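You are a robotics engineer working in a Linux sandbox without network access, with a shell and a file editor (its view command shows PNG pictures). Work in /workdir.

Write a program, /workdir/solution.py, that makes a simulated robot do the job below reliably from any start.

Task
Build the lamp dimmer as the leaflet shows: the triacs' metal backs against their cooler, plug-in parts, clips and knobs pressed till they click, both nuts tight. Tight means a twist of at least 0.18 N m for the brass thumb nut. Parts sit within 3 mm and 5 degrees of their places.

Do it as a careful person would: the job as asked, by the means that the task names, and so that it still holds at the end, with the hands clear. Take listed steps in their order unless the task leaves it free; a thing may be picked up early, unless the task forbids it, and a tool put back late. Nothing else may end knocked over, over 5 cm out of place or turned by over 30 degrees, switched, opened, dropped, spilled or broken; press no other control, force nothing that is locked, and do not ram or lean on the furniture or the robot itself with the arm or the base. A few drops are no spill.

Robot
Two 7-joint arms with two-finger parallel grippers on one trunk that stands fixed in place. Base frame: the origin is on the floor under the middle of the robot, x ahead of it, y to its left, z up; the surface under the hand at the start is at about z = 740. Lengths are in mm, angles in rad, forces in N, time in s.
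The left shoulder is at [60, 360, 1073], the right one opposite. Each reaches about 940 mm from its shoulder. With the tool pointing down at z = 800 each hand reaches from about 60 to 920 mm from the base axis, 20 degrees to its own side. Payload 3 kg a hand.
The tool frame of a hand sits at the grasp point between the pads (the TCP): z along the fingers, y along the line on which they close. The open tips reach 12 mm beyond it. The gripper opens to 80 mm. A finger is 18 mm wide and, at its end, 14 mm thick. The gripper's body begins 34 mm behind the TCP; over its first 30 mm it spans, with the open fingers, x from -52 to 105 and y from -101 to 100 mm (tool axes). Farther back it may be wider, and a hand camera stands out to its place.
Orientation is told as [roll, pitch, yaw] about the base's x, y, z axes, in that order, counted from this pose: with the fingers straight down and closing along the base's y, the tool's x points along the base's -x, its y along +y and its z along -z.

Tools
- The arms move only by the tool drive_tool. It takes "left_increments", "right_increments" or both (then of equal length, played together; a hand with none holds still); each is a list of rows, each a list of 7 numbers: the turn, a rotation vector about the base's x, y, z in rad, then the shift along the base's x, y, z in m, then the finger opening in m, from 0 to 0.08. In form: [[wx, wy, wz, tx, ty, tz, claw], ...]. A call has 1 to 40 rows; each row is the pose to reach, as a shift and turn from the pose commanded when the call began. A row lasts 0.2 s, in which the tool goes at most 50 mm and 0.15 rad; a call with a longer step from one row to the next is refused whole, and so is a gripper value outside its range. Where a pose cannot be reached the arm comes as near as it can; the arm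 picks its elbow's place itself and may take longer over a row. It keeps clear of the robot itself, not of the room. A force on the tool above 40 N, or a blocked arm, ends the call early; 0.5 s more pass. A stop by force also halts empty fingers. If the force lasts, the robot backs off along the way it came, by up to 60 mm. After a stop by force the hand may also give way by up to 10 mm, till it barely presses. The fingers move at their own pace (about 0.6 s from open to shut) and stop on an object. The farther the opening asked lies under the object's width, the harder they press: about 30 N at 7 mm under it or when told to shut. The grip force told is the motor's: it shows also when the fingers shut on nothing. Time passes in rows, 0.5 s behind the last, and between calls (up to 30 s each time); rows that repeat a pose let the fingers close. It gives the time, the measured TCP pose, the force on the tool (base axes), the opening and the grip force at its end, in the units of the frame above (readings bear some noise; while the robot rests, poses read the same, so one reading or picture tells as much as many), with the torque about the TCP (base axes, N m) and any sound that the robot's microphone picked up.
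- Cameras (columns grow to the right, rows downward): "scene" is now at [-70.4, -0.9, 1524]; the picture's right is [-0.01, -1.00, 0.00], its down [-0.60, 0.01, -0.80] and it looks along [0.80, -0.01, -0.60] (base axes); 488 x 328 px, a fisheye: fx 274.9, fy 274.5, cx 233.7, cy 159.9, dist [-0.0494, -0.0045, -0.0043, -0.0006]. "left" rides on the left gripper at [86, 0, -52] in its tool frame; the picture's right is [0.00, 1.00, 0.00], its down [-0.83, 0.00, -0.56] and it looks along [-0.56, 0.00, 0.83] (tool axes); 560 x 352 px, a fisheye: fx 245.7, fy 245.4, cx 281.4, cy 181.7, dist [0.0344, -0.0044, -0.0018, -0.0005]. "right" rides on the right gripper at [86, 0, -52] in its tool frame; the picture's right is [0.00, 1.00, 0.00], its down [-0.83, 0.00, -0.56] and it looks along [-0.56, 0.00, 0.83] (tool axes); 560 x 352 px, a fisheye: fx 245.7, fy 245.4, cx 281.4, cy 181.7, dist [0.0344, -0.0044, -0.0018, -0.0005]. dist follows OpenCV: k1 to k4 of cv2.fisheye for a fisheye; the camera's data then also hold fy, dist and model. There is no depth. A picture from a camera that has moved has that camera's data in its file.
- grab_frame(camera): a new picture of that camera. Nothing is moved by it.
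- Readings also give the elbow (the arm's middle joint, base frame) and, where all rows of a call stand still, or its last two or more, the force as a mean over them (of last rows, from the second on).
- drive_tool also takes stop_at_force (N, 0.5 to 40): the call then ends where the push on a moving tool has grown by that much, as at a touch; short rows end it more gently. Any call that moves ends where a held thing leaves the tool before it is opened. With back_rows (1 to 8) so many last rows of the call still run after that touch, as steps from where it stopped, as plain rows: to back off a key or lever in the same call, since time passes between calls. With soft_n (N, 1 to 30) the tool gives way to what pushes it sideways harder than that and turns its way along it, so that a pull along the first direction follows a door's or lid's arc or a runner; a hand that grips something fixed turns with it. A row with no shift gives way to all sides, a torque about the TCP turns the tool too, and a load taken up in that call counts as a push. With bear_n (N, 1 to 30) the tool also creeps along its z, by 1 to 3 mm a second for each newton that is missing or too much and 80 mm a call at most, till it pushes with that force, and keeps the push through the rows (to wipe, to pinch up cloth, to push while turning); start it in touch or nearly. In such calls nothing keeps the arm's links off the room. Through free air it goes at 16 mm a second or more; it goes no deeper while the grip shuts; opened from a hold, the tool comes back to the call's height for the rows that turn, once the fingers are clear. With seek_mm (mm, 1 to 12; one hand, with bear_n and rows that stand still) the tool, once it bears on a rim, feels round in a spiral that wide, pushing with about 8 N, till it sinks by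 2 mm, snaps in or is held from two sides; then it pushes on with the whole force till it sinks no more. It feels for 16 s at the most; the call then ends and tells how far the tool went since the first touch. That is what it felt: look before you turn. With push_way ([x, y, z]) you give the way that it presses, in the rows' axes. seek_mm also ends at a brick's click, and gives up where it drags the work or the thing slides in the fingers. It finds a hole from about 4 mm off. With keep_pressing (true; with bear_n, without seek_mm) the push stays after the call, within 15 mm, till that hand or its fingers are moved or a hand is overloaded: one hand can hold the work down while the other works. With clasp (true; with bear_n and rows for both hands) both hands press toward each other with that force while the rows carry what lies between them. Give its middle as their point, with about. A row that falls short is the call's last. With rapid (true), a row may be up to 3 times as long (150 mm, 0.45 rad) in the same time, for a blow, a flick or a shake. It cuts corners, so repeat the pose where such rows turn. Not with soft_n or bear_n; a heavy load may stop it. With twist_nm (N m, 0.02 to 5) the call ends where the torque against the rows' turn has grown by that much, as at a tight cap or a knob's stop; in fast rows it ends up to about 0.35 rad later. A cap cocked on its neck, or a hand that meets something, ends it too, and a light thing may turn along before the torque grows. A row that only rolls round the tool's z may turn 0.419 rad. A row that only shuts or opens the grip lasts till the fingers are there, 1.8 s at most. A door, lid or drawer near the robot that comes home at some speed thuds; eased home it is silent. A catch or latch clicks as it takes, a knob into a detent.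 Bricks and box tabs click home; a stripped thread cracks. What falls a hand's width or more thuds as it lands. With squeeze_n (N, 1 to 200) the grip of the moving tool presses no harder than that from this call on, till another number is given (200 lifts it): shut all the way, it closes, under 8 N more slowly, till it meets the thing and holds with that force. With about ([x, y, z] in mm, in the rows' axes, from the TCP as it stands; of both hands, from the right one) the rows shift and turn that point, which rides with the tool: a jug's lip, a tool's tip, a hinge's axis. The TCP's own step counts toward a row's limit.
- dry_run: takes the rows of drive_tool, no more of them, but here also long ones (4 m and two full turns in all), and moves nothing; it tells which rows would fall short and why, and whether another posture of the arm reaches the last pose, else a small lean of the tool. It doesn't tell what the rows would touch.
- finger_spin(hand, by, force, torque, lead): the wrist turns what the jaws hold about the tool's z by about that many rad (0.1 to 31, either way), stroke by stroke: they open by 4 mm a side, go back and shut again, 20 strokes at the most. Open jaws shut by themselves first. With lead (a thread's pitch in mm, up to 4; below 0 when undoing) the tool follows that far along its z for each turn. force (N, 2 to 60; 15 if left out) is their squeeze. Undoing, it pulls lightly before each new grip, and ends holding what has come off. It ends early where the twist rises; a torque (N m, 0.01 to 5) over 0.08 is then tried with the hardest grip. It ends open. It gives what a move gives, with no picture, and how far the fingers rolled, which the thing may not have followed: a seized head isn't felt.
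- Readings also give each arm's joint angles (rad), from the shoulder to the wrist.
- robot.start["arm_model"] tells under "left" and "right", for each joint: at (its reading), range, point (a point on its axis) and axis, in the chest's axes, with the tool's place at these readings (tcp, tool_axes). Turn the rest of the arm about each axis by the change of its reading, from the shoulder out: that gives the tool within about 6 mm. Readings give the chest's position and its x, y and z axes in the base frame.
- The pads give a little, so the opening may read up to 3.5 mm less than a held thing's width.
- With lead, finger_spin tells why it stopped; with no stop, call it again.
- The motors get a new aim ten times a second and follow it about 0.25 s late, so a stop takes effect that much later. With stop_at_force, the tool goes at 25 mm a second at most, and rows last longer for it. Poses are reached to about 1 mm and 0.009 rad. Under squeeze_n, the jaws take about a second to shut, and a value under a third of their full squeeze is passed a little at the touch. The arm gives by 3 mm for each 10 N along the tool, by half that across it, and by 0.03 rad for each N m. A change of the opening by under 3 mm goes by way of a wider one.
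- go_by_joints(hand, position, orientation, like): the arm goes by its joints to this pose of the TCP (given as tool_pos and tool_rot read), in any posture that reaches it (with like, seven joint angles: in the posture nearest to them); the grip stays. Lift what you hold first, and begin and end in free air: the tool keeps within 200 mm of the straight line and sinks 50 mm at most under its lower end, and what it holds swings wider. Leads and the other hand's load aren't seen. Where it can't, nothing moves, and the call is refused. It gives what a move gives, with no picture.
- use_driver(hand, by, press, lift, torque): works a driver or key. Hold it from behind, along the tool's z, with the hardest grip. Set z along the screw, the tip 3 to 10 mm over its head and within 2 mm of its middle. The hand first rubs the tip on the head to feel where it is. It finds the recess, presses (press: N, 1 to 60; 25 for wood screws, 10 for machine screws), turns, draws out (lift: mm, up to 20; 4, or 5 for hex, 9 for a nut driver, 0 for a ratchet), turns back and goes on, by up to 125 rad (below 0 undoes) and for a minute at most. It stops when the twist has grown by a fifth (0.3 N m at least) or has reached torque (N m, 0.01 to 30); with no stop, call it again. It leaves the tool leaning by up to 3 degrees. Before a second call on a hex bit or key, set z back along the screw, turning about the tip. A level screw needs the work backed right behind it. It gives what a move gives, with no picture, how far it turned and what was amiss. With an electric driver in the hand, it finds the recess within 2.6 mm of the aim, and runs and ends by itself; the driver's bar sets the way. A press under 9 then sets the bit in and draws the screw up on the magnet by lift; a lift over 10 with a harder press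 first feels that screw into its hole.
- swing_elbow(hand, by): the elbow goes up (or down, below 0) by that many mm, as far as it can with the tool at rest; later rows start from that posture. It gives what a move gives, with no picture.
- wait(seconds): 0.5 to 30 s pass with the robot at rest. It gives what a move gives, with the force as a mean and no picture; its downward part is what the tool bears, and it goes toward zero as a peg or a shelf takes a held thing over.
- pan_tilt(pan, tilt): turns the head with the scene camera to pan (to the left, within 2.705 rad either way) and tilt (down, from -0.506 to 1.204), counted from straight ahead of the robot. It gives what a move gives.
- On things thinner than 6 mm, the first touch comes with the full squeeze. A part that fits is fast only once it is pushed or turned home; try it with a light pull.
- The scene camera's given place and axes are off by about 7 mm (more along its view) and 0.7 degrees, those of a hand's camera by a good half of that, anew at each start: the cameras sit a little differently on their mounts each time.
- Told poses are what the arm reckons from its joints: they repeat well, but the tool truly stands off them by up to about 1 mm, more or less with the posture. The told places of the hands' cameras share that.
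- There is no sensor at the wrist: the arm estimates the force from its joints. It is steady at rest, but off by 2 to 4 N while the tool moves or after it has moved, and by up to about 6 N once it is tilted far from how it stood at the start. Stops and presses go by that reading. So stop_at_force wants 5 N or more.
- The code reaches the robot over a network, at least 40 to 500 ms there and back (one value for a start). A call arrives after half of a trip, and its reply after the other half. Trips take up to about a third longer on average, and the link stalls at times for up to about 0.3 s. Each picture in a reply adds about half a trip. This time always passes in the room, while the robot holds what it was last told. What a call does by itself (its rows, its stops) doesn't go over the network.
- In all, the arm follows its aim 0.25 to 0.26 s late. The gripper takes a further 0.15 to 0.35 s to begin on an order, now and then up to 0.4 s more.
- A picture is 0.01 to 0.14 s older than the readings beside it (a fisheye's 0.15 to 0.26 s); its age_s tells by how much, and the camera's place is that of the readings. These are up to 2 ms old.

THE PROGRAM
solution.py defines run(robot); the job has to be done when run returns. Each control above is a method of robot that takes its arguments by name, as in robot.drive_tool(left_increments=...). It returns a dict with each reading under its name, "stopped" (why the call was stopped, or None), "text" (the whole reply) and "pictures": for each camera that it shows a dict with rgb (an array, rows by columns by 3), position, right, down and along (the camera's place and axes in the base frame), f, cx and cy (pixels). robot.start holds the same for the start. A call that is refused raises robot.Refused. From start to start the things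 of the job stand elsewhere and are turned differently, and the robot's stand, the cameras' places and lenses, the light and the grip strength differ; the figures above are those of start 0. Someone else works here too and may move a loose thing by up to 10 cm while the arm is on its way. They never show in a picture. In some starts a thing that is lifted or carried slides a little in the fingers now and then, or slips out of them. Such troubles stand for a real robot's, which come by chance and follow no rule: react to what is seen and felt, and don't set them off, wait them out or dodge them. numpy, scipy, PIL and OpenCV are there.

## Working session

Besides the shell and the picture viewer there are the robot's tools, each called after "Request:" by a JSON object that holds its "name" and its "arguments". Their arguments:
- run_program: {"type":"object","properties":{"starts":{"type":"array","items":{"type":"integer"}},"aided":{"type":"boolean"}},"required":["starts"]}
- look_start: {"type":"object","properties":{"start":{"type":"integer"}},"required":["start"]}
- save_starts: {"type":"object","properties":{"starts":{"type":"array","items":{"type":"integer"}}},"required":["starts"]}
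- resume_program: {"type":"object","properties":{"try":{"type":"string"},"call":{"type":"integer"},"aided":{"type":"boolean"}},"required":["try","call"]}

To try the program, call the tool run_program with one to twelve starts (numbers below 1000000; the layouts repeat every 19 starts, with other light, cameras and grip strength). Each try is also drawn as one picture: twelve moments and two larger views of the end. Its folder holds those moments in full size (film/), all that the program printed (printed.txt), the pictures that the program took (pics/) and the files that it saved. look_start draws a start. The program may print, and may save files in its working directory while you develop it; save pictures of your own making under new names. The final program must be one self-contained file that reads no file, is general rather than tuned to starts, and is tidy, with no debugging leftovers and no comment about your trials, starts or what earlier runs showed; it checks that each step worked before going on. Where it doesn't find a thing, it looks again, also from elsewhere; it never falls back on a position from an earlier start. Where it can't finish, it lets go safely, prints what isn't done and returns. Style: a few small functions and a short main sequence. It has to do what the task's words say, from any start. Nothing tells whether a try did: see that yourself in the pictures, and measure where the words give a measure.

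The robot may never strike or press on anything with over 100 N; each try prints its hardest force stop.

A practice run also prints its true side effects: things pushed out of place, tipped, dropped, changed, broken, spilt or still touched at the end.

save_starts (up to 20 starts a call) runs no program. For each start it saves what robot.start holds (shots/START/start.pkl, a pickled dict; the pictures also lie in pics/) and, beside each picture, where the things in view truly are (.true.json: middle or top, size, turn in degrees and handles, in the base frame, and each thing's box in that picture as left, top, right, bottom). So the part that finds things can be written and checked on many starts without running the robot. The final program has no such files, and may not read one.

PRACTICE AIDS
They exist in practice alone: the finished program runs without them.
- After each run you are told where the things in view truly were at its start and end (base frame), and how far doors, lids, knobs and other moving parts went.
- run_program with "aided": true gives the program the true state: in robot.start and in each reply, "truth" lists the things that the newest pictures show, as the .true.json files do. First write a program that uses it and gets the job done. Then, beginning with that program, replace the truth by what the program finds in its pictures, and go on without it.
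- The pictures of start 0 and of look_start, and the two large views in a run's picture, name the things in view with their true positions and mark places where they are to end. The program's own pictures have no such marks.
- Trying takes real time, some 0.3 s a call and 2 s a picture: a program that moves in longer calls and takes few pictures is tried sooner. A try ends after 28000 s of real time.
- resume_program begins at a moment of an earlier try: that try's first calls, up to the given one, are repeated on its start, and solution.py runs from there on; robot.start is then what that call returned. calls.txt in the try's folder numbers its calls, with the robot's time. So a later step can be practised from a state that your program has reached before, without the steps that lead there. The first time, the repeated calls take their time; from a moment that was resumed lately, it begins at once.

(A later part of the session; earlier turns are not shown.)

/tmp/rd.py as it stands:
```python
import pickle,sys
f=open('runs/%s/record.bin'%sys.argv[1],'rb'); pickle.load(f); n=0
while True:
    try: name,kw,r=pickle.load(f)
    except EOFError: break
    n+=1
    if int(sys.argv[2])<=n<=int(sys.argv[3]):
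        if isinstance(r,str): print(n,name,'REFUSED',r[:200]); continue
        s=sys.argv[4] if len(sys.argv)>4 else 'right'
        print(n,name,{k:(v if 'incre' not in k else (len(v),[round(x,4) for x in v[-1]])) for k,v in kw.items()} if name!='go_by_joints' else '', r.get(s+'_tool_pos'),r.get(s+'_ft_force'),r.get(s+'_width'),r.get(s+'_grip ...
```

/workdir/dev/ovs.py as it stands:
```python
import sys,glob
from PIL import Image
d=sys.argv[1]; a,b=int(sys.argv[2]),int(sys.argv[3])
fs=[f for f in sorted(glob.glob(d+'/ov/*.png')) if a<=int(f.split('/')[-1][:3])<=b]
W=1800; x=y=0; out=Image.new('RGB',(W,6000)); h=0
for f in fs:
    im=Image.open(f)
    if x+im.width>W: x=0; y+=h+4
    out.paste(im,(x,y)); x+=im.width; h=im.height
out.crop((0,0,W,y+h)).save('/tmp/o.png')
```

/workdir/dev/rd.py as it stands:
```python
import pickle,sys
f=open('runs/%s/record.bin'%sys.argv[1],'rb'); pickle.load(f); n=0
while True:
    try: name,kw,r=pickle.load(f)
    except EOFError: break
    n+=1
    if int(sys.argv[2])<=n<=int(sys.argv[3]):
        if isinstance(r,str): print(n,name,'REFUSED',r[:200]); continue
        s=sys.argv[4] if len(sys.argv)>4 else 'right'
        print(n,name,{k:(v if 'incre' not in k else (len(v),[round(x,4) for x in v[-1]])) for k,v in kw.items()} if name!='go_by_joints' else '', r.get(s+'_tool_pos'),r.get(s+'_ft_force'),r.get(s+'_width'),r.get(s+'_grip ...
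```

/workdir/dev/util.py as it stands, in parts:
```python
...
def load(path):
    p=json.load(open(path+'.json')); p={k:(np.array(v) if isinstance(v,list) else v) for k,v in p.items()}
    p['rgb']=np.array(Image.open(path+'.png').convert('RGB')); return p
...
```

Request:
{"name": "run_program", "arguments": {"starts": [23,35,45,44,58,70,24,27], "aided": true}}

```text
start 23: the program ran to its end; ended at 1750 s after 895 calls; force stops 0; side effects: none; picture: runs/018_start23/film.png
truly, at the start (base frame, mm): dimmer board middle [714.0, -243.0, 791.0], turned 177.0 degrees; triac cooler middle [535.0, -254.0, 760.0], turned -112.0 degrees; dimmer cover middle [696.0, 309.0, 794.0], turned -169.0 degrees; power triac middle [490.0, -145.0, 766.0], turned -90.0 degrees; power triac middle [490.0, -190.0, 766.0], turned -90.0 degrees; spring clip middle [590.0, -174.0, 761.0], turned -73.0 degrees; spring clip middle [522.0, -193.0, 761.0], turned -113.0 degrees; ring choke middle [492.0, 57.0, 755.0], turned -69.0 degrees; ring choke middle [447.0, 56.0, 752.0], turned -14.0 degrees; mains capacitor middle [744.0, 67.0, 753.0], turned -150.0 degrees; mains capacitor middle [442.0, 174.0, 754.0], turned 166.0 degrees; plug-in fuse middle [468.0, 252.0, 753.0], turned 175.0 degrees; brass thumb nut middle [429.0, -227.0, 747.0], turned 38.0 degrees; brass thumb nut middle [445.0, -360.0, 749.0], turned -156.0 degrees; dimmer knob middle [524.0, 191.0, 756.0], turned -59.0 degrees; dimmer knob middle [546.0, 286.0, 756.0], turned -25.0 degrees
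truly, at the end (base frame, mm): dimmer board middle [605.0, 15.0, 805.0], turned -90.0 degrees; triac cooler middle [646.0, 14.0, 784.0], turned -90.0 degrees; dimmer cover middle [605.0, 16.0, 806.0], turned -90.0 degrees; power triac middle [631.0, -7.0, 788.0], turned -90.0 degrees; power triac middle [631.0, 37.0, 789.0], turned -90.0 degrees; spring clip middle [633.0, -8.0, 805.0], turned -91.0 degrees; spring clip middle [633.0, 36.0, 805.0], turned -91.0 degrees; ring choke middle [602.0, 73.0, 791.0], turned 90.0 degrees; ring choke middle [601.0, -43.0, 790.0], turned -90.0 degrees; mains capacitor middle [594.0, -5.0, 785.0], turned 90.0 degrees; plug-in fuse middle [562.0, 15.0, 784.0], turned -90.0 degrees; brass thumb nut middle [605.0, -69.0, 834.0], turned -24.0 degrees; brass thumb nut middle [605.0, 101.0, 834.0], turned -106.0 degrees; dimmer knob middle [562.0, 55.0, 838.0], turned 121.0 degrees; dimmer knob middle [562.0, -25.0, 838.0], turned -134.0 degrees
Starting again with the choke: the choke had no room to be taken
cpu 163 s, 327 MB

start 35: the program ran to its end; ended at 1864 s after 898 calls; force stops 0; side effects: none; picture: runs/018_start35/film.png
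truly, at the start (base frame, mm): dimmer board middle [706.0, -326.0, 795.0], turned 76.0 degrees; triac cooler middle [531.0, -401.0, 760.0], turned -82.0 degrees; dimmer cover middle [675.0, 282.0, 794.0], turned -73.0 degrees; power triac middle [490.0, -195.0, 766.0], turned -90.0 degrees; power triac middle [490.0, -240.0, 766.0], turned -90.0 degrees; spring clip middle [599.0, -186.0, 761.0], turned 37.0 degrees; spring clip middle [580.0, -281.0, 761.0], turned 154.0 degrees; ring choke middle [547.0, 180.0, 761.0], turned 75.0 degrees; ring choke middle [762.0, 9.0, 759.0], turned -38.0 degrees; mains capacitor middle [473.0, 267.0, 753.0], turned -155.0 degrees; mains capacitor middle [543.0, 305.0, 753.0], turned -21.0 degrees; plug-in fuse middle [477.0, 36.0, 753.0], turned 111.0 degrees; brass thumb nut middle [426.0, -306.0, 747.0], turned -124.0 degrees; brass thumb nut middle [458.0, -366.0, 755.0], turned 73.0 degrees; dimmer knob middle [543.0, 137.0, 756.0], turned -25.0 degrees; dimmer knob middle [552.0, 225.0, 756.0], turned -8.0 degrees
truly, at the end (base frame, mm): dimmer board middle [605.0, -36.0, 805.0], turned -90.0 degrees; triac cooler middle [646.0, -36.0, 784.0], turned -90.0 degrees; dimmer cover middle [605.0, -34.0, 806.0], turned -91.0 degrees; power triac middle [631.0, -57.0, 789.0], turned -89.0 degrees; power triac middle [631.0, -14.0, 788.0], turned -90.0 degrees; spring clip middle [633.0, -58.0, 805.0], turned 96.0 degrees; spring clip middle [632.0, -14.0, 805.0], turned 90.0 degrees; ring choke middle [601.0, -94.0, 790.0], turned -90.0 degrees; ring choke middle [601.0, 22.0, 790.0], turned 90.0 degrees; mains capacitor middle [594.0, -15.0, 784.0], turned 90.0 degrees; mains capacitor middle [594.0, -56.0, 785.0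], turned -90.0 degrees; plug-in fuse middle [562.0, -36.0, 784.0], turned 90.0 degrees; brass thumb nut middle [604.0, -120.0, 834.0], turned 159.0 degrees; brass thumb nut middle [605.0, 50.0, 834.0], turned 40.0 degrees; dimmer knob middle [562.0, 4.0, 838.0], turned -97.0 degrees; dimmer knob middle [562.0, -76.0, 838.0], turned -177.0 degrees
Starting again with the choke: the choke had no room to be taken
Starting again with the capacitor: the capacitor had no room to be taken
cpu 178 s, 343 MB

start 45: the program ran to its end; ended at 2052 s after 1137 calls; force stops 0; side effects: none; picture: runs/018_start45/film.png
truly, at the start (base frame, mm): dimmer board middle [863.0, -246.0, 791.0], turned -9.0 degrees; triac cooler middle [679.0, -200.0, 760.0], turned 108.0 degrees; dimmer cover middle [818.0, 328.0, 794.0], turned 179.0 degrees; power triac middle [590.0, -95.0, 766.0], turned -90.0 degrees; power triac middle [590.0, -140.0, 766.0], turned -90.0 degrees; spring clip middle [617.0, -87.0, 761.0], turned -90.0 degrees; spring clip middle [650.0, -140.0, 763.0], turned -90.0 degrees; ring choke middle [701.0, 437.0, 755.0], turned -90.0 degrees; ring choke middle [529.0, 106.0, 747.0], turned 57.0 degrees; mains capacitor middle [824.0, 219.0, 753.0], turned -96.0 degrees; mains capacitor middle [548.0, 253.0, 751.0], turned 148.0 degrees; plug-in fuse middle [548.0, 429.0, 750.0], turned 20.0 degrees; brass thumb nut middle [520.0, -273.0, 747.0], turned 74.0 degrees; brass thumb nut middle [659.0, -380.0, 747.0], turned 56.0 degrees; dimmer knob middle [749.0, 216.0, 756.0], turned 131.0 degrees; dimmer knob middle [648.0, 240.0, 756.0], turned 125.0 degrees
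truly, at the end (base frame, mm): dimmer board middle [705.0, 64.0, 805.0], turned -90.0 degrees; triac cooler middle [747.0, 64.0, 784.0], turned -90.0 degrees; dimmer cover middle [705.0, 63.0, 806.0], turned -90.0 degrees; power triac middle [731.0, 42.0, 789.0], turned -90.0 degrees; power triac middle [731.0, 86.0, 789.0], turned -91.0 degrees; spring clip middle [733.0, 42.0, 805.0], turned -90.0 degrees; spring clip middle [733.0, 86.0, 805.0], turned -91.0 degrees; ring choke middle [701.0, 122.0, 790.0], turned -90.0 degrees; ring choke middle [702.0, 6.0, 790.0], turned -90.0 degrees; mains capacitor middle [694.0, 43.0, 785.0], turned -90.0 degrees; mains capacitor middle [694.0, 84.0, 785.0], turned -90.0 degrees; plug-in fuse middle [662.0, 64.0, 785.0], turned -90.0 degrees; brass thumb nut middle [705.0, -20.0, 834.0], turned 7.0 degrees; brass thumb nut middle [705.0, 150.0, 834.0], turned -81.0 degrees; dimmer knob middle [662.0, 24.0, 838.0], turned 168.0 degrees; dimmer knob middle [662.0, 104.0, 838.0], turned 121.0 degrees
Starting again with the choke: the choke had no room to be taken
Starting again with the choke: the choke was not carried on: stopped in row 6 (right hand): the held thing left the tool; the commanded pose is now the measured one
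Starting again with the choke: the choke was not carried on: stopped in row 6 (left hand): the held thing left the tool; the commanded pose is now the measured one
Starting again with the capacitor: the capacitor cannot be handed over as it sits
Starting again with the nut: the nut had no room to be taken
cpu 224 s, 312 MB

start 44: the program ran to its end; ended at 2041 s after 984 calls; force stops 0; side effects: none; picture: runs/018_start44/film.png
truly, at the start (base frame, mm): dimmer board middle [775.0, -195.0, 795.0], turned -90.0 degrees; triac cooler middle [668.0, -306.0, 760.0], turned 46.0 degrees; dimmer cover middle [783.0, 269.0, 794.0], turned -1.0 degrees; power triac middle [590.0, -95.0, 766.0], turned -90.0 degrees; power triac middle [590.0, -140.0, 766.0], turned -90.0 degrees; spring clip middle [609.0, -35.0, 761.0], turned -152.0 degrees; spring clip middle [633.0, -160.0, 761.0], turned 76.0 degrees; ring choke middle [539.0, -22.0, 747.0], turned -91.0 degrees; ring choke middle [816.0, 152.0, 755.0], turned -28.0 degrees; mains capacitor middle [626.0, 348.0, 753.0], turned -78.0 degrees; mains capacitor middle [557.0, 395.0, 753.0], turned 58.0 degrees; plug-in fuse middle [661.0, 450.0, 751.0], turned -103.0 degrees; brass thumb nut middle [590.0, -200.0, 755.0], turned 90.0 degrees; brass thumb nut middle [541.0, -231.0, 747.0], turned -90.0 degrees; dimmer knob middle [653.0, 225.0, 756.0], turned -90.0 degrees; dimmer knob middle [632.0, 303.0, 756.0], turned 77.0 degrees
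truly, at the end (base frame, mm): dimmer board middle [704.0, 66.0, 805.0], turned -90.0 degrees; triac cooler middle [746.0, 66.0, 784.0], turned -91.0 degrees; dimmer cover middle [705.0, 66.0, 806.0], turned -90.0 degrees; power triac middle [730.0, 44.0, 788.0], turned -90.0 degrees; power triac middle [730.0, 88.0, 789.0], turned -90.0 degrees; spring clip middle [732.0, 44.0, 805.0], turned 90.0 degrees; spring clip middle [733.0, 88.0, 805.0], turned 89.0 degrees; ring choke middle [700.0, 8.0, 790.0], turned 90.0 degrees; ring choke middle [701.0, 124.0, 790.0], turned 90.0 degrees; mains capacitor middle [693.0, 87.0, 785.0], turned 90.0 degrees; mains capacitor middle [693.0, 46.0, 785.0], turned 90.0 degrees; plug-in fuse middle [661.0, 66.0, 784.0], turned -90.0 degrees; brass thumb nut middle [705.0, -19.0, 834.0], turned 124.0 degrees; brass thumb nut middle [705.0, 151.0, 834.0], turned -122.0 degrees; dimmer knob middle [661.0, 106.0, 838.0], turned -121.0 degrees; dimmer knob middle [661.0, 26.0, 838.0], turned 42.0 degrees
Starting again with the choke: the choke had no room to be taken
Starting again with the choke: the choke had no room to be taken
Starting again with the choke: the choke had no room to be taken
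Starting again with the fuse: the fuse had no room to be taken
cpu 204 s, 308 MB

start 58: the program ran to its end; ended at 2414 s after 1227 calls; force stops 1, the hardest at 40 N; side effects: none; picture: runs/018_start58/film.png
truly, at the start (base frame, mm): dimmer board middle [836.0, -297.0, 794.0], turned 177.0 degrees; triac cooler middle [664.0, -406.0, 760.0], turned 44.0 degrees; dimmer cover middle [808.0, 251.0, 794.0], turned -172.0 degrees; power triac middle [590.0, -195.0, 766.0], turned -90.0 degrees; power triac middle [590.0, -240.0, 766.0], turned -90.0 degrees; spring clip middle [749.0, -196.0, 761.0], turned 143.0 degrees; spring clip middle [638.0, -274.0, 761.0], turned -177.0 degrees; ring choke middle [525.0, 76.0, 747.0], turned -31.0 degrees; ring choke middle [592.0, -154.0, 755.0], turned 133.0 degrees; mains capacitor middle [761.0, 99.0, 753.0], turned -18.0 degrees; mains capacitor middle [604.0, 258.0, 753.0], turned 126.0 degrees; plug-in fuse middle [595.0, 88.0, 753.0], turned -69.0 degrees; brass thumb nut middle [590.0, -300.0, 755.0], turned 90.0 degrees; brass thumb nut middle [523.0, -311.0, 747.0], turned 136.0 degrees; dimmer knob middle [673.0, 137.0, 756.0], turned 158.0 degrees; dimmer knob middle [648.0, 220.0, 756.0], turned -103.0 degrees
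truly, at the end (base frame, mm): dimmer board middle [704.0, -34.0, 805.0], turned -90.0 degrees; triac cooler middle [746.0, -34.0, 784.0], turned -90.0 degrees; dimmer cover middle [705.0, -35.0, 806.0], turned -90.0 degrees; power triac middle [731.0, -56.0, 788.0], turned -90.0 degrees; spring clip middle [733.0, -56.0, 805.0], turned 91.0 degrees; spring clip middle [732.0, -12.0, 805.0], turned 90.0 degrees; ring choke middle [701.0, 24.0, 790.0], turned 90.0 degrees; ring choke middle [701.0, -92.0, 790.0], turned -90.0 degrees; mains capacitor middle [693.0, -13.0, 784.0], turned -90.0 degrees; mains capacitor middle [694.0, -55.0, 785.0], turned 90.0 degrees; plug-in fuse middle [661.0, -34.0, 784.0], turned -90.0 degrees; brass thumb nut middle [704.0, -119.0, 834.0], turned 40.0 degrees; brass thumb nut middle [705.0, 51.0, 834.0], turned 176.0 degrees; dimmer knob middle [661.0, 6.0, 838.0], turned -141.0 degrees; dimmer knob middle [662.0, -74.0, 838.0], turned -57.0 degrees
Starting again with the capacitor: the capacitor had no room to be taken
Starting again with the capacitor: the capacitor had no room to be taken
Starting again with the capacitor: the capacitor had no room to be taken
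Starting again with the capacitor: the capacitor had no room to be taken
Starting again with the capacitor: the capacitor had no room to be taken
Starting again with the capacitor: the capacitor had no room to be taken
Starting again with the capacitor: the capacitor had no room to be taken
Starting again with the capacitor: the capacitor had no room to be taken
Starting again with the capacitor: the capacitor had no room to be taken
Starting again with the capacitor: the capacitor had no room to be taken
Starting again with the capacitor: the capacitor had no room to be taken
Starting again with the capacitor: the capacitor had no room to be taken
Starting again with the capacitor: the capacitor had no room to be taken
Starting again with the capacitor: the capacitor had no room to be taken
Starting again with the capacitor: the capacitor had no room to be taken
cpu 381 s, 384 MB

start 70: the program ran to its end; ended at 1963 s after 962 calls; force stops 0; side effects: none; picture: runs/018_start70/film.png
truly, at the start (base frame, mm): dimmer board middle [796.0, -362.0, 792.0], turned -77.0 degrees; triac cooler middle [568.0, -294.0, 770.0], turned 4.0 degrees; dimmer cover middle [717.0, 225.0, 794.0], turned -90.0 degrees; power triac middle [540.0, -195.0, 766.0], turned -90.0 degrees; power triac middle [540.0, -240.0, 766.0], turned -90.0 degrees; spring clip middle [601.0, -168.0, 761.0], turned 151.0 degrees; spring clip middle [578.0, -231.0, 761.0], turned 103.0 degrees; ring choke middle [537.0, 341.0, 755.0], turned -12.0 degrees; ring choke middle [474.0, 276.0, 747.0], turned -36.0 degrees; mains capacitor middle [823.0, 159.0, 745.0], turned -164.0 degrees; mains capacitor middle [487.0, 166.0, 745.0], turned -19.0 degrees; plug-in fuse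 middle [528.0, 2.0, 753.0], turned -160.0 degrees; brass thumb nut middle [474.0, -327.0, 747.0], turned -155.0 degrees; brass thumb nut middle [489.0, -378.0, 747.0], turned 58.0 degrees; dimmer knob middle [603.0, 125.0, 756.0], turned -90.0 degrees; dimmer knob middle [600.0, 198.0, 756.0], turned 37.0 degrees
truly, at the end (base frame, mm): dimmer board middle [655.0, -35.0, 805.0], turned -90.0 degrees; triac cooler middle [697.0, -35.0, 784.0], turned -90.0 degrees; dimmer cover middle [655.0, -35.0, 806.0], turned -90.0 degrees; power triac middle [681.0, -57.0, 788.0], turned -89.0 degrees; power triac middle [681.0, -13.0, 788.0], turned -90.0 degrees; spring clip middle [683.0, -57.0, 805.0], turned -91.0 degrees; spring clip middle [683.0, -13.0, 805.0], turned 92.0 degrees; ring choke middle [651.0, -93.0, 790.0], turned -90.0 degrees; ring choke middle [652.0, 23.0, 790.0], turned 90.0 degrees; mains capacitor middle [644.0, -56.0, 785.0], turned 90.0 degrees; mains capacitor middle [644.0, -15.0, 785.0], turned 90.0 degrees; plug-in fuse middle [612.0, -36.0, 784.0], turned 90.0 degrees; brass thumb nut middle [655.0, -121.0, 834.0], turned -21.0 degrees; brass thumb nut middle [655.0, 49.0, 834.0], turned 173.0 degrees; dimmer knob middle [612.0, 5.0, 838.0], turned -177.0 degrees; dimmer knob middle [612.0, -75.0, 838.0], turned 56.0 degrees
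Starting again with the clip: the clip is not where it was
Starting again with the choke: the choke had no room to be taken
Starting again with the capacitor: the capacitor had no room to be taken
Starting again with the capacitor: the capacitor had no room to be taken
cpu 213 s, 326 MB

start 24: the program ran to its end; ended at 1858 s after 1027 calls; force stops 0; side effects: none; picture: runs/018_start24/film.png
truly, at the start (base frame, mm): dimmer board middle [721.0, -177.0, 795.0], turned 122.0 degrees; triac cooler middle [535.0, -229.0, 760.0], turned -77.0 degrees; dimmer cover middle [720.0, 412.0, 793.0], turned -167.0 degrees; power triac middle [490.0, -95.0, 766.0], turned -90.0 degrees; power triac middle [490.0, -140.0, 766.0], turned -90.0 degrees; spring clip middle [550.0, -95.0, 763.0], turned -90.0 degrees; spring clip middle [592.0, -147.0, 761.0], turned 129.0 degrees; ring choke middle [427.0, 408.0, 747.0], turned 77.0 degrees; ring choke middle [460.0, 70.0, 755.0], turned 77.0 degrees; mains capacitor middle [706.0, 109.0, 753.0], turned 78.0 degrees; mains capacitor middle [759.0, 280.0, 752.0], turned 32.0 degrees; plug-in fuse middle [528.0, 440.0, 753.0], turned -85.0 degrees; brass thumb nut middle [443.0, -114.0, 749.0], turned -150.0 degrees; brass thumb nut middle [443.0, -373.0, 747.0], turned -1.0 degrees; dimmer knob middle [661.0, 229.0, 756.0], turned 156.0 degrees; dimmer knob middle [574.0, 252.0, 756.0], turned 163.0 degrees
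truly, at the end (base frame, mm): dimmer board middle [605.0, 65.0, 805.0], turned -90.0 degrees; triac cooler middle [647.0, 65.0, 784.0], turned -90.0 degrees; dimmer cover middle [605.0, 65.0, 806.0], turned -90.0 degrees; power triac middle [631.0, 43.0, 788.0], turned -90.0 degrees; power triac middle [631.0, 87.0, 789.0], turned -89.0 degrees; spring clip middle [633.0, 43.0, 805.0], turned -90.0 degrees; spring clip middle [633.0, 87.0, 805.0], turned -88.0 degrees; ring choke middle [602.0, 7.0, 790.0], turned 90.0 degrees; ring choke middle [601.0, 123.0, 790.0], turned 90.0 degrees; mains capacitor middle [594.0, 86.0, 785.0], turned -90.0 degrees; mains capacitor middle [594.0, 44.0, 785.0], turned -90.0 degrees; plug-in fuse middle [562.0, 65.0, 784.0], turned -90.0 degrees; brass thumb nut middle [605.0, -20.0, 834.0], turned -89.0 degrees; brass thumb nut middle [605.0, 150.0, 834.0], turned -14.0 degrees; dimmer knob middle [562.0, 25.0, 838.0], turned 107.0 degrees; dimmer knob middle [562.0, 105.0, 838.0], turned 126.0 degrees
Starting again with the board: the board was not carried on: stopped in row 6 (right hand): the held thing left the tool; the commanded pose is now the measured one
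Starting again with the triac: the triac did not stay in its seat
Starting again with the capacitor: the left arm did not get there: stopped (left hand): the held thing left the tool; the commanded pose is now the measured one
Starting again with the capacitor: the capacitor is not where it was
Starting again with the capacitor: the capacitor had no room to be taken
cpu 188 s, 306 MB

start 27: the program ran to its end; ended at 1821 s after 943 calls; force stops 0; side effects: none; picture: runs/018_start27/film.png
truly, at the start (base frame, mm): dimmer board middle [763.0, -99.0, 789.0], turned 87.0 degrees; triac cooler middle [565.0, -264.0, 767.0], turned -70.0 degrees; dimmer cover middle [667.0, 429.0, 794.0], turned 137.0 degrees; power triac middle [490.0, -95.0, 766.0], turned -90.0 degrees; power triac middle [490.0, -140.0, 766.0], turned -90.0 degrees; spring clip middle [581.0, -106.0, 761.0], turned -45.0 degrees; spring clip middle [531.0, -136.0, 761.0], turned 180.0 degrees; ring choke middle [716.0, 212.0, 755.0], turned -117.0 degrees; ring choke middle [456.0, 468.0, 747.0], turned 118.0 degrees; mains capacitor middle [473.0, 131.0, 753.0], turned -56.0 degrees; mains capacitor middle [455.0, 260.0, 753.0], turned 100.0 degrees; plug-in fuse middle [719.0, 165.0, 753.0], turned -90.0 degrees; brass thumb nut middle [541.0, -349.0, 747.0], turned 32.0 degrees; brass thumb nut middle [564.0, -409.0, 747.0], turned -130.0 degrees; dimmer knob middle [564.0, 201.0, 756.0], turned 75.0 degrees; dimmer knob middle [537.0, 261.0, 756.0], turned -142.0 degrees
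truly, at the end (base frame, mm): dimmer board middle [606.0, 65.0, 805.0], turned -90.0 degrees; triac cooler middle [647.0, 65.0, 784.0], turned -90.0 degrees; dimmer cover middle [606.0, 64.0, 806.0], turned -90.0 degrees; power triac middle [632.0, 87.0, 789.0], turned -90.0 degrees; power triac middle [632.0, 43.0, 789.0], turned -90.0 degrees; spring clip middle [634.0, 43.0, 805.0], turned -92.0 degrees; spring clip middle [634.0, 87.0, 805.0], turned -91.0 degrees; ring choke middle [602.0, 123.0, 790.0], turned 90.0 degrees; ring choke middle [602.0, 7.0, 790.0], turned -90.0 degrees; mains capacitor middle [595.0, 86.0, 785.0], turned -90.0 degrees; mains capacitor middle [595.0, 44.0, 785.0], turned -90.0 degrees; plug-in fuse middle [563.0, 65.0, 784.0], turned -90.0 degrees; brass thumb nut middle [605.0, -20.0, 834.0], turned 57.0 degrees; brass thumb nut middle [605.0, 150.0, 834.0], turned -17.0 degrees; dimmer knob middle [563.0, 105.0, 838.0], turned 65.0 degrees; dimmer knob middle [563.0, 25.0, 838.0], turned -142.0 degrees
cpu 178 s, 340 MB
```

```bash
cd /workdir; grep -n "CLIP\|CHOKE" runs/018_start35/log.txt; awk '/CLIP/{p=1} /CHOKE/{p=0} p' runs/018_start35/log.txt | sed -E 's/ +/ /g' | cut -c1-170
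```

```text
60:[213] CLIP [ t=337 ]
78:[256] CLIP [ t=397 ]
94:[299] CHOKE [ t=455 ]
108:[343] CHOKE [ t=522 ]
[213] CLIP [ t=337 ]
[218] 33 study clip 2.8/0.51 [1245] true [-0.0, -0.3, 0.2] tilt 0/1
[218] plan 2.6+2.6 right w5/14 tilt 11 [-2. 0. 31.] place tilt 10 [-2. 0. 31.]
[221] 34 grasp clip 2.2/0.41 moved 0.4 mm 1.0 deg true [-0.1, 0.0, 0.1] tilt 0/0
[223] 35 grasp clip 2.8/0.46 moved 0.9 mm 2.4 deg true [0.3, 0.6, 0.1] tilt 0/2
[228] grasp w 5.2 of 5 F [ 0. -1. 2.] g 27
[232] 36 in_hand clip 0.2/0.36 moved 0.7 mm 0.2 deg true [-0.7, -0.5, 1.1] tilt 0/0
[232] 37 in_hand clip 0.8/0.41 moved 0.4 mm 3.7 deg true [-0.3, -0.6, 1.2] tilt 0/3
[237] 38 in_hand clip 0.9/0.47 moved 0.5 mm 1.6 deg true [0.2, -0.5, 0.3] tilt 4/2
[237] 39 in_hand clip 0.9/0.43 moved 1.1 mm 5.3 deg true [0.4, -0.4, -0.4] tilt 4/5
[242] 40 in_hand clip 1.0/0.42 moved 0.1 mm 3.0 deg true [0.0, -0.8, -0.1] tilt 2/1
[242] 41 in_hand clip 0.5/0.45 moved 0.9 mm 1.8 deg true [0.3, -1.0, 0.6] tilt 2/1
[247] 42 in_hand clip 0.8/0.41 moved 0.5 mm 2.5 deg true [-0.4, -0.4, 0.5] tilt 2/2
[247] 43 in_hand clip 1.0/0.41 moved 0.4 mm 9.7 deg true [0.2, -0.2, 0.5] tilt 2/8
[251] push 7 N went 17.1 of 19.8 off [0.9 0.2 0.7] F [-0. -1. 2.] w 5.2 stop snap
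[252] push 15 N went 0.3 of 4.7 off [1.5 0.4 0.4] F [-5. -3. 12.] w 5.2 
[256] 44 put_in clip 1.8/0.57 moved 1.3 mm 5.1 deg true [-0.1, -0.1, 1.0] tilt 0/1
[256] misfit [ 0. 0.4 -0.3] 4.8 -0.32683390128909195
[256] CLIP [ t=397 ]
[263] 45 study clip 3.1/0.66 [1326] true [0.2, -0.1, 0.4] tilt 0/1
[263] plan 2.3+2.7 right w5/14 tilt 1 [-0. 0. 30.] place tilt 0 [-0. 0. 30.]
[266] 46 grasp clip 3.4/0.58 moved 1.2 mm 1.4 deg true [-0.9, -0.1, -0.1] tilt 0/0
[268] 47 grasp clip 3.8/0.54 moved 0.4 mm 0.9 deg true [-0.2, -0.1, 0.4] tilt 0/1
[271] grasp w 5.2 of 5 F [-0. -0. 1.] g 27
[275] 48 in_hand clip 3.1/0.59 moved 0.3 mm 2.3 deg true [0.4, -0.4, 0.3] tilt 1/3
[280] 49 in_hand clip 0.6/0.47 moved 1.4 mm 0.5 deg true [0.8, -1.0, 0.5] tilt 1/1
[280] 50 in_hand clip 0.9/0.43 moved 1.4 mm 4.7 deg true [0.6, -1.0, 0.9] tilt 1/4
[285] 51 in_hand clip 1.7/0.40 moved 0.7 mm 3.2 deg true [0.8, -1.3, 0.4] tilt 2/4
[285] 52 in_hand clip 1.6/0.40 moved 0.8 mm 4.2 deg true [0.5, -1.3, 0.3] tilt 2/4
[290] 53 in_hand clip 2.1/0.47 moved 0.6 mm 2.6 deg true [0.6, -1.3, 0.8] tilt 2/2
[294] push 7 N went 17.7 of 20.0 off [0.2 0.3 0.3] F [-2. 1. 5.] w 5.2 snap
[295] push 15 N went 0.0 of 4.3 off [0.3 0.3 0.3] F [-5. -1. 13.] w 5.2 
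[299] 54 put_in clip 2.8/0.53 moved 0.7 mm 0.4 deg true [0.5, -0.5, 0.8] tilt 0/0
[299] misfit [ 0.5 -0.2 -0.2] 0.4 -0.18429056065065197
```

```bash
cd /workdir; awk '/CAPACITOR/{p=1} /COVER/{p=0} p' runs/018_start58/log.txt | grep -v "refused\|clear_hands\|NO PLAN\|TROUBLE the capacitor had" | sed -E 's/ +/ /g' | cut -c1-150 | head -120
```

```text
[521] CAPACITOR [ t=721 ]
[528] 82 study capac 3.5/0.38 [1988, 1831] true [1.7, 7.0, -0.3] tilt 90/92
[530] 83 study capac 3.1/0.50 [1845, 1833] true [-0.5, -1.1, -1.0] tilt 90/89
[533] 84 study capac 3.1/0.51 [1777, 1683] true [-0.0, -0.7, 0.1] tilt 90/89
[537] 85 study capac 3.2/0.49 [1864, 1765] true [-0.1, -0.7, 0.1] tilt 90/90
[537] plan 4.1+5.1 left w26/35 tilt 10 [ 0. -12. -1.] -> right w26 place tilt 10 [-0. -1. 27.]
[540] 86 grasp capac 3.5/0.61 moved 0.8 mm 3.0 deg true [-0.0, -1.2, -0.5] tilt 90/91
[542] 87 grasp capac 3.5/0.67 moved 0.7 mm 0.9 deg true [-0.0, -1.4, 0.4] tilt 90/90
[547] grasp w 25.2 of 26 F [ 1. 2. -0.] g 28
[548] -- hand_over
[554] 88 in_hand capac 3.4/0.67 moved 0.4 mm 1.1 deg true [0.2, 0.6, 1.2] tilt 26/24
[556] 89 grasp capac 3.3/0.61 moved 1.0 mm 0.7 deg true [0.4, 0.3, -0.4] tilt 26/25
[558] 90 grasp capac 3.6/0.49 moved 0.4 mm 1.2 deg true [0.2, 0.5, 0.7] tilt 26/24
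[563] grasp w 25.5 of 26 F [ 3. -3. -1.] g 27
[569] 91 in_hand capac 3.0/0.60 moved 1.4 mm 1.8 deg true [-0.1, 0.4, -0.1] tilt 0/1
[574] 92 in_hand capac 2.8/0.42 moved 1.9 mm 1.8 deg true [0.5, 1.9, 0.1] tilt 1/2
[579] 93 in_hand capac 2.7/0.40 moved 0.9 mm 0.5 deg true [0.8, 1.6, 0.5] tilt 2/0
[584] 94 in_hand capac 2.8/0.41 moved 0.6 mm 0.2 deg true [0.8, 2.0, -0.1] tilt 2/0
[588] push 7 N went 7.0 of 15.1 off [-0.1 0.1 6.1] F [ 2. -2. 0.] w 25.5 stop 
[589] push 15 N went 6.6 of 10.1 off [-0. 0.2 -0.5] F [-2. -5. 8.] w 25.5 snap
[593] 95 put_in capac 3.2/0.50 moved 0.6 mm 2.1 deg true [0.9, 2.4, -0.6] tilt 0/2
[593] misfit [-0.1 0.1 0.1] 1.9 0.05579517227465658
[593] CAPACITOR [ t=820 ]
[598] 96 study capac 3.2/0.59 [1885, 1609] true [-0.1, -0.2, -0.8] tilt 90/91
[598] remedies 10.6:[0, 15] 23.5:knob 24.0:cover 24.9:knob
[604] shove left [-0. 15. -0.] h 8.4 tilt 24 went 9
[611] 97 study capac 3.3/0.52 [2026, 1673] true [0.1, -0.7, -0.9] tilt 90/91
[611] remedies 9.1:[0, 15] 23.5:knob 24.0:cover 24.9:knob
[617] shove left [-0. 15. -0.] h 8.3 tilt 24 went 0
[624] 98 study capac 3.2/0.47 [1919] true [0.4, -0.6, -0.8] tilt 90/89
[624] remedies 9.1:[0, 15] 13.1:capacitor 23.5:knob 24.0:cover 24.9:knob
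[629] shove left [-0. 15. -0.] h 7.8 tilt 24 went 0
[665] SURVEY cove(-286,103) nut(265,-113) nut(276,-181) capa(-292,-99) knob(-172,-31) knob(-255,-56)
[671] 99 study capac 3.6/0.58 [2104, 1748] true [0.5, -0.5, -0.1] tilt 90/91
[671] remedies 10.4:[0, 15] 23.5:knob 24.0:cover 24.9:knob
[676] shove left [-0. 15. -0.] h 7.5 tilt 24 went 0
[683] 100 study capac 3.5/0.59 [2128] true [0.2, -0.5, -0.8] tilt 90/90
[683] remedies 9.4:[0, 15] 11.1:[15, -3] 23.5:knob 24.0:cover 24.9:knob
[689] shove left [-0. 15. -0.] h 8.3 tilt 24 went 0
[696] 101 study capac 3.6/0.58 [2142] true [0.0, -0.7, -0.5] tilt 90/90
[696] remedies 9.1:[0, 15] 10.6:[15, -3] 23.5:knob 24.0:cover 24.9:knob
[701] shove left [-0. 15. -0.] h 8.2 tilt 24 went 0
[708] 102 study capac 3.3/0.50 [1994] true [0.1, -0.3, -1.1] tilt 90/90
[708] remedies 8.9:[0, 15] 23.5:knob 24.0:cover 24.9:knob
[714] shove left [-0. 15. -0.] h 8.5 tilt 24 went 0
[749] SURVEY cove(-286,103) nut(265,-113) nut(276,-181) capa(-292,-99) knob(-255,-56) knob(-172,-31)
[755] 103 study capac 3.6/0.56 [2150] true [0.4, -0.6, -0.2] tilt 90/91
[755] remedies 10.1:[0, 15] 23.5:knob 24.0:cover 24.9:knob
[761] shove left [-0. 15. -0.] h 7.6 tilt 24 went 0
[769] 104 study capac 3.5/0.58 [2076, 1776] true [0.5, -0.9, 0.2] tilt 90/90
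[769] remedies 10.8:[0, 15] 23.5:knob 24.0:cover 24.9:knob
[774] shove left [-0. 15. -0.] h 7.5 tilt 24 went 0
[781] 105 study capac 3.8/0.49 [2063] true [0.0, -0.9, 0.2] tilt 90/90
[781] remedies 9.9:[0, 15] 11.5:[15, -3] 11.9:[-15, -3] 23.5:[-30, -5] 23.5:[30, -5] 23.5:knob
[787] shove left [-0. 15. -0.] h 7.4 tilt 24 went 0
[794] 106 study capac 3.5/0.56 [2121, 1735] true [0.1, -0.8, -0.1] tilt 90/90
[794] remedies 9.5:[0, 15] 23.5:knob 24.0:cover 24.9:knob
[799] shove left [-0. 15. -0.] h 7.7 tilt 24 went 0
[834] SURVEY cove(-286,103) nut(264,-113) nut(276,-181) capa(-293,-98) knob(-255,-56) knob(-172,-31)
[840] 107 study capac 3.6/0.57 [2172, 1795] true [0.5, -0.5, -0.5] tilt 90/91
[840] remedies 9.7:[0, 15] 23.5:knob 24.0:cover 24.9:knob
[846] shove left [-0. 15. -0.] h 8.0 tilt 24 went 0
[854] 108 study capac 3.4/0.54 [2071, 1911] true [0.8, -0.9, 0.0] tilt 90/91
[854] remedies 10.4:[0, 15] 23.5:knob 24.0:cover 24.9:knob
[860] shove left [-0. 15. -0.] h 7.6 tilt 24 went 0
[867] 109 study capac 3.3/0.49 [1996] true [0.5, -0.4, -0.5] tilt 90/90
[867] remedies 9.5:[0, 15] 23.5:knob 24.0:cover 24.9:knob
[872] shove left [-0. 15. -0.] h 7.9 tilt 24 went 0
[879] 110 study capac 3.6/0.60 [2149] true [0.4, -0.8, 0.4] tilt 90/90
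[879] remedies 6.2:[49, -9] 6.3:[-49, -9] 10.6:[0, 15] 11.5:[15, -3] 12.4:[13, -7] 23.2:[-15, -3]
[885] shove left [49. -9. 0.] h 7.3 tilt 12 went 10
[920] SURVEY cove(-286,102) nut(265,-113) nut(276,-181) capa(-282,-97) knob(-172,-31) knob(-255,-56)
[926] 111 study capac 3.4/0.57 [1955, 1657] true [-0.6, -0.5, 0.2] tilt 90/90
[926] plan 5.5+3.0 left w26/30 tilt 20 [ 0. -10. 14.] -> right w10 place tilt 20 [-2. 0. 26.]
[929] 112 grasp capac 2.6/0.49 moved 0.7 mm 2.5 deg true [-1.3, -0.5, 0.4] tilt 90/89
[931] 113 grasp capac 2.3/0.53 moved 0.8 mm 4.0 deg true [-1.1, -0.9, -0.0] tilt 90/89
[934] grasp w 25.5 of 26 F [ 1. -1. 1.] g 27
[935] -- hand_over
[940] 114 in_hand capac 3.2/0.56 moved 0.5 mm 1.2 deg true [0.3, 0.6, 0.7] tilt 77/77
[942] 115 grasp capac 3.3/0.61 moved 0.7 mm 2.0 deg true [0.2, -0.1, 0.6] tilt 77/78
[944] 116 grasp capac 3.2/0.63 moved 0.3 mm 2.1 deg true [0.3, 0.6, 0.4] tilt 77/79
[949] grasp w 9.6 of 10 F [ 5. -1. 2.] g 24
[956] 117 in_hand capac 2.3/0.40 moved 0.7 mm 1.0 deg true [0.3, -0.4, 0.1] tilt 1/1
[961] 118 in_hand capac 2.4/0.40 moved 1.9 mm 2.6 deg true [1.0, 1.4, 1.4] tilt 2/2
[966] 119 in_hand capac 2.2/0.39 moved 1.1 mm 0.1 deg true [0.9, 1.5, 0.7] tilt 2/0
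[971] 120 in_hand capac 2.6/0.39 moved 0.4 mm 0.1 deg true [0.8, 1.9, 1.0] tilt 2/0
[975] push 7 N went 6.3 of 15.4 off [0.3 0.1 7.1] F [-0. -3. 2.] w 9.6 stop 
[976] push 15 N went 7.6 of 11.1 off [ 0.2 0.6 -0.5] F [-1. -3. 8.] w 9.6 snap
[980] 121 put_in capac 3.4/0.71 moved 0.9 mm 2.6 deg true [0.2, 2.3, 0.2] tilt 2/2
[980] misfit [0.6 0. 0.2] 2.5 0.23132367166510903
```

```bash
cd /workdir; python3 dev/ovs.py runs/018_start58 96 99; cp /tmp/o.png /tmp/o1.png; grep -n "40 N" runs/018_start58/log.txt | cut -c1-200; python3 - <<'E'
import pickle
f=open('/workdir/runs/018_start58/record.bin','rb'); pickle.load(f); n=0
while True:
    try: name,kw,r=pickle.load(f)
    except EOFError: break
    n+=1
    if not isinstance(r,str) and r.get('stopped') and '40 N' in r['stopped']: print(n,name,r['stopped'][:90])
    if n==228: print(r['truth'][:2])
E
python3 dev/rd.py 018_start58 599 617 left | cut -c1-230; sed -n 60,200p dev/lib.py
```

```text
311:[1050]     bear {'bear_n': 12, 'seek_mm': 3, 'push_way': [0, 0, -1], 'rest': 4} off [ 0.7 -0.8  5.2] [ 2. -1.  0.] ['stops so far: 1, the hardest at 40 N', 'stopped in row 5 (right hand): it sank 
316:[1058]     spin [-1.1  0.1 21.5] tilt 0.6 38.2 [0.27, -0.08, 0.01] None ['stops so far: 1, the hardest at 40 N', 'fingers rolled: 12.008', 'strokes: 5']
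317:[1063]     spin [-0.5  0.  15.3] tilt 0.4 38.5 [0.25, 0.0, -0.21] None ['stops so far: 1, the hardest at 40 N', 'fingers rolled: 12.008', 'strokes: 6']
318:[1068]     spin [-0.4  0.1 16.4] tilt 0.5 38.2 [0.32, 0.15, -0.08] None ['stops so far: 1, the hardest at 40 N', 'fingers rolled: 12.008', 'strokes: 5']
319:[1073]     spin [ 0.1 -0.8 15.6] tilt 0.7 38.5 [0.15, 0.21, 0.02] None ['stops so far: 1, the hardest at 40 N', 'fingers rolled: 12.008', 'strokes: 5']
320:[1078]     spin [-0.4 -1.2 16.7] tilt 0.4 38.0 [0.38, 0.22, -0.02] None ['stops so far: 1, the hardest at 40 N', 'fingers rolled: 3.997', 'strokes: 4']
321:[1083]     spin [-0.7 -0.3 17.1] tilt 0.4 39.5 [0.25, 0.15, -0.04] None ['stops so far: 1, the hardest at 40 N', 'fingers rolled: 3.997', 'strokes: 3']
322:[1086]     spin [-0.7 -0.3 17.1] tilt 0.1 38.2 [0.2, 0.1, 0.07] the twist at the wrist rose to the torque asked for ['stops so far: 1, the hardest at 40 N', 'fingers rolled: 0.035', 'strokes: 2', 
337:[1126]     spin [-0.6 -0.3 21. ] tilt 0.3 39.0 [0.18, 0.39, 0.0] None ['stops so far: 1, the hardest at 40 N', 'fingers rolled: 12.008', 'strokes: 6']
338:[1131]     spin [-0.1  0.4 14.6] tilt 0.2 39.0 [0.35, 0.07, 0.05] None ['stops so far: 1, the hardest at 40 N', 'fingers rolled: 12.008', 'strokes: 5']
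339:[1136]     spin [-0.2  0.6 15.9] tilt 0.4 39.0 [0.24, 0.27, -0.17] None ['stops so far: 1, the hardest at 40 N', 'fingers rolled: 12.008', 'strokes: 5']
340:[1141]     spin [-0.9  0.8 16.5] tilt 0.4 39.3 [0.08, 0.05, -0.12] the twist at the wrist rose to the torque asked for ['stops so far: 1, the hardest at 40 N', 'fingers rolled: 4.904', 'strokes: 4
[{'name': 'dimmer board', 'centre': [706.0, -35.0, 805.0], 'size': [190.0, 120.0, 75.0], 'yaw': -90.0, 'tilt': 0, 'foot_top_z': [768.0, 843.0]}, {'name': 'triac cooler', 'centre': [746.0, -36.0, 840.0], 'size': [92.0, 24.0, 43.0], 'yaw': -90.0, 'tilt': 0, 'foot_top_z': [818.0, 861.0]}]
603 drive_tool stopped in row 4 (left hand): the force on the tool passed its limit at 40 N (the readings
599 drive_tool {'left_increments': (1, [0.0, 0.0, 0.0, 0.0, 0.0, 0.0, 0.0]), 'squeeze_n': 10} [616.5, 190.6, 817.9] [1.0, -0.2, 1.6] 0.0 2.5 None 
600 go_by_joints  [566.2, 264.9, 817.0] [0.9, 1.3, -0.2] 0.0 2.9 None 
601 drive_tool {'left_increments': (2, [0.0, 0.0, 0.0, 0.0, 0.0, -0.038, 0.0]), 'stop_at_force': 10} [565.9, 265.0, 778.2] [0.9, 0.7, 1.2] 0.0 2.5 None 
602 drive_tool {'left_increments': (5, [0.0, 0.0, 0.0, 0.0, 0.0, -0.012, 0.0]), 'stop_at_force': 8} [566.0, 265.2, 766.7] [1.1, 0.7, -0.5] 0.0 2.2 None 
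603 drive_tool {'left_increments': (4, [0.0, 0.0, 0.0, 0.015, 0.0, 0.0, 0.0]), 'stop_at_force': 9} [578.8, 264.7, 767.5] [0.4, -1.3, 1.4] 0.0 0.0 stopped in row 4 (left hand): the force on the tool passed its limit at 40 N (the re
604 drive_tool {'left_increments': (5, [0.0, 0.0, 0.0, -0.002, 0.0, 0.05, 0.0])} [576.6, 265.0, 816.9] [0.7, 1.6, -1.5] 0.0 0.0 None 
605 drive_tool {'left_increments': (1, [0.0, 0.0, 0.0, 0.0, 0.0, 0.0, 0.0])} [576.8, 264.9, 816.9] [1.7, 1.8, -0.6] 0.0 0.0 None 
606 go_by_joints  [430.0, 349.8, 1030.6] [2.0, 3.0, -0.1] 0.0 0.2 None 
607 drive_tool {'right_increments': (1, [0.0, 0.0, 0.0, 0.0, 0.0, 0.0, 0.03])} [430.2, 349.8, 1030.5] [1.8, 3.8, 0.0] 0.0 0.2 None 
608 go_by_joints  [651.5, 256.0, 828.9] [0.4, 1.3, 1.4] 0.0 0.0 None 
609 grab_frame {'camera': 'left'} None None None None None 
610 go_by_joints  [627.2, 178.1, 800.1] [0.9, 1.4, 1.7] 0.0 0.0 None 
611 grab_frame {'camera': 'left'} None None None None None 
612 drive_tool {'left_increments': (1, [0.0, 0.0, 0.0, 0.0, 0.0, 0.0, 0.0]), 'squeeze_n': 10} [627.3, 178.1, 800.3] [0.5, 1.2, 1.5] 0.0 0.0 None 
613 go_by_joints  [570.0, 266.1, 817.0] [1.5, 1.4, -1.0] 0.0 0.0 None 
614 drive_tool {'left_increments': (2, [0.0, 0.0, 0.0, 0.0, 0.0, -0.038, 0.0]), 'stop_at_force': 10} [570.5, 265.9, 778.7] [1.1, 1.7, 3.0] 0.0 0.2 None 
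615 drive_tool {'left_increments': (5, [0.0, 0.0, 0.0, 0.0, 0.0, -0.012, 0.0]), 'stop_at_force': 8} [571.0, 265.6, 767.3] [0.4, 0.9, 3.4] 0.0 0.1 None 
616 drive_tool {'left_increments': (4, [0.0, 0.0, 0.0, 0.015, 0.0, 0.0, 0.0]), 'stop_at_force': 9} [573.6, 266.2, 767.1] [1.2, 4.7, 1.6] 0.0 0.1 stopped in row 3 (left hand): the force on the tool changed by as much as was asked; 
617 drive_tool {'left_increments': (5, [0.0, 0.0, 0.0, -0.002, 0.0, 0.05, 0.0])} [571.6, 265.7, 816.5] [1.3, 1.1, 1.2] 0.0 0.1 None 
def tilt_yaw(T): return np.degrees(np.arccos(np.clip(T[2,2],-1,1))),np.degrees(np.arctan2(T[1,0],T[0,0]))

def stream(f):
    f=open(f,'rb')
    while True:
        try: yield pickle.load(f)
        except (EOFError,pickle.UnpicklingError): return
def unmeta(m):
    k,T=m
    return Part(KINDS[k],T) if isinstance(k,str) else Thing([KIT,TABLE,WALL,LEAFLET,LINK,*HOLDERS][k],T) if isinstance(k,int) else Thing(hand(round(k*2)/2),T)
def cases(d,want=lambda c:True):
    rec=open(d+'/record.bin','rb')
    for c in stream(d+'/cases.bin'):
        c['kind']=c['part'] and c['part'][0]
        if not want(c): continue
        V=[]
        for m in c['views']:
            rec.seek(m['at']); v=View(pickle.load(rec)[2]['pictures'][m['side']],m['T'],[unmeta(h) for h in m['hands']],m['white']); v.tool=m['tool']; v.side=m['side']; V.append(v)
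        c['views']=V; c['things']=[unmeta(t) for t in c['things']]; c['part']=c['part'] and unmeta(c['part']); c['kit']=c['things'][0].T
        yield c
def terr(p,truth):
    c=[t for t in truth or [] if NAMES.get(t['name'])==p.kind.name]
    if not c: return np.full(3,np.nan),np.nan
    t=min(c,key=lambda t:norm(p.middle-t['centre'])); return np.array(t['centre'])-p.middle,tilt_yaw(p.T)[0]-t['tilt']
class FakeRobot:
    class Refused(Exception): pass
    def __init__(s,start): s.start=start
def light(d):
    """the record without pictures"""
    f=d+'/light.pkl'
    if not os.path.exists(f):
        L=stream(d+'/record.bin'); start=next(L); out=[]
        for name,kw,r in L:
            if not isinstance(r,str): r.pop('pictures',None)
            out.append((name,kw,r))
        pickle.dump((start,out),open(f,'wb'))
    return pickle.load(open(f,'rb'))
def load_state(start,f):
    S=pickle.load(open(f,'rb')); cell=Cell(FakeRobot(start)); cell.set_kit(S['kit']); cell.leaflet=[Thing(LEAFLET,S['leaflet'])]
    for name,T,b in S['parts']:
        p=Part(KINDS[name],T); (cell.built if b else cell.loose).append(p)
    for a,(m,w,q,T,aim,width,op) in zip(cell.arms,S['arms']): a.mount,a.white,a.q,a.T,a.aim,a.width,a.opening=m,w,q,T,aim,width,op
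    cell.call=S['call']; return cell
```

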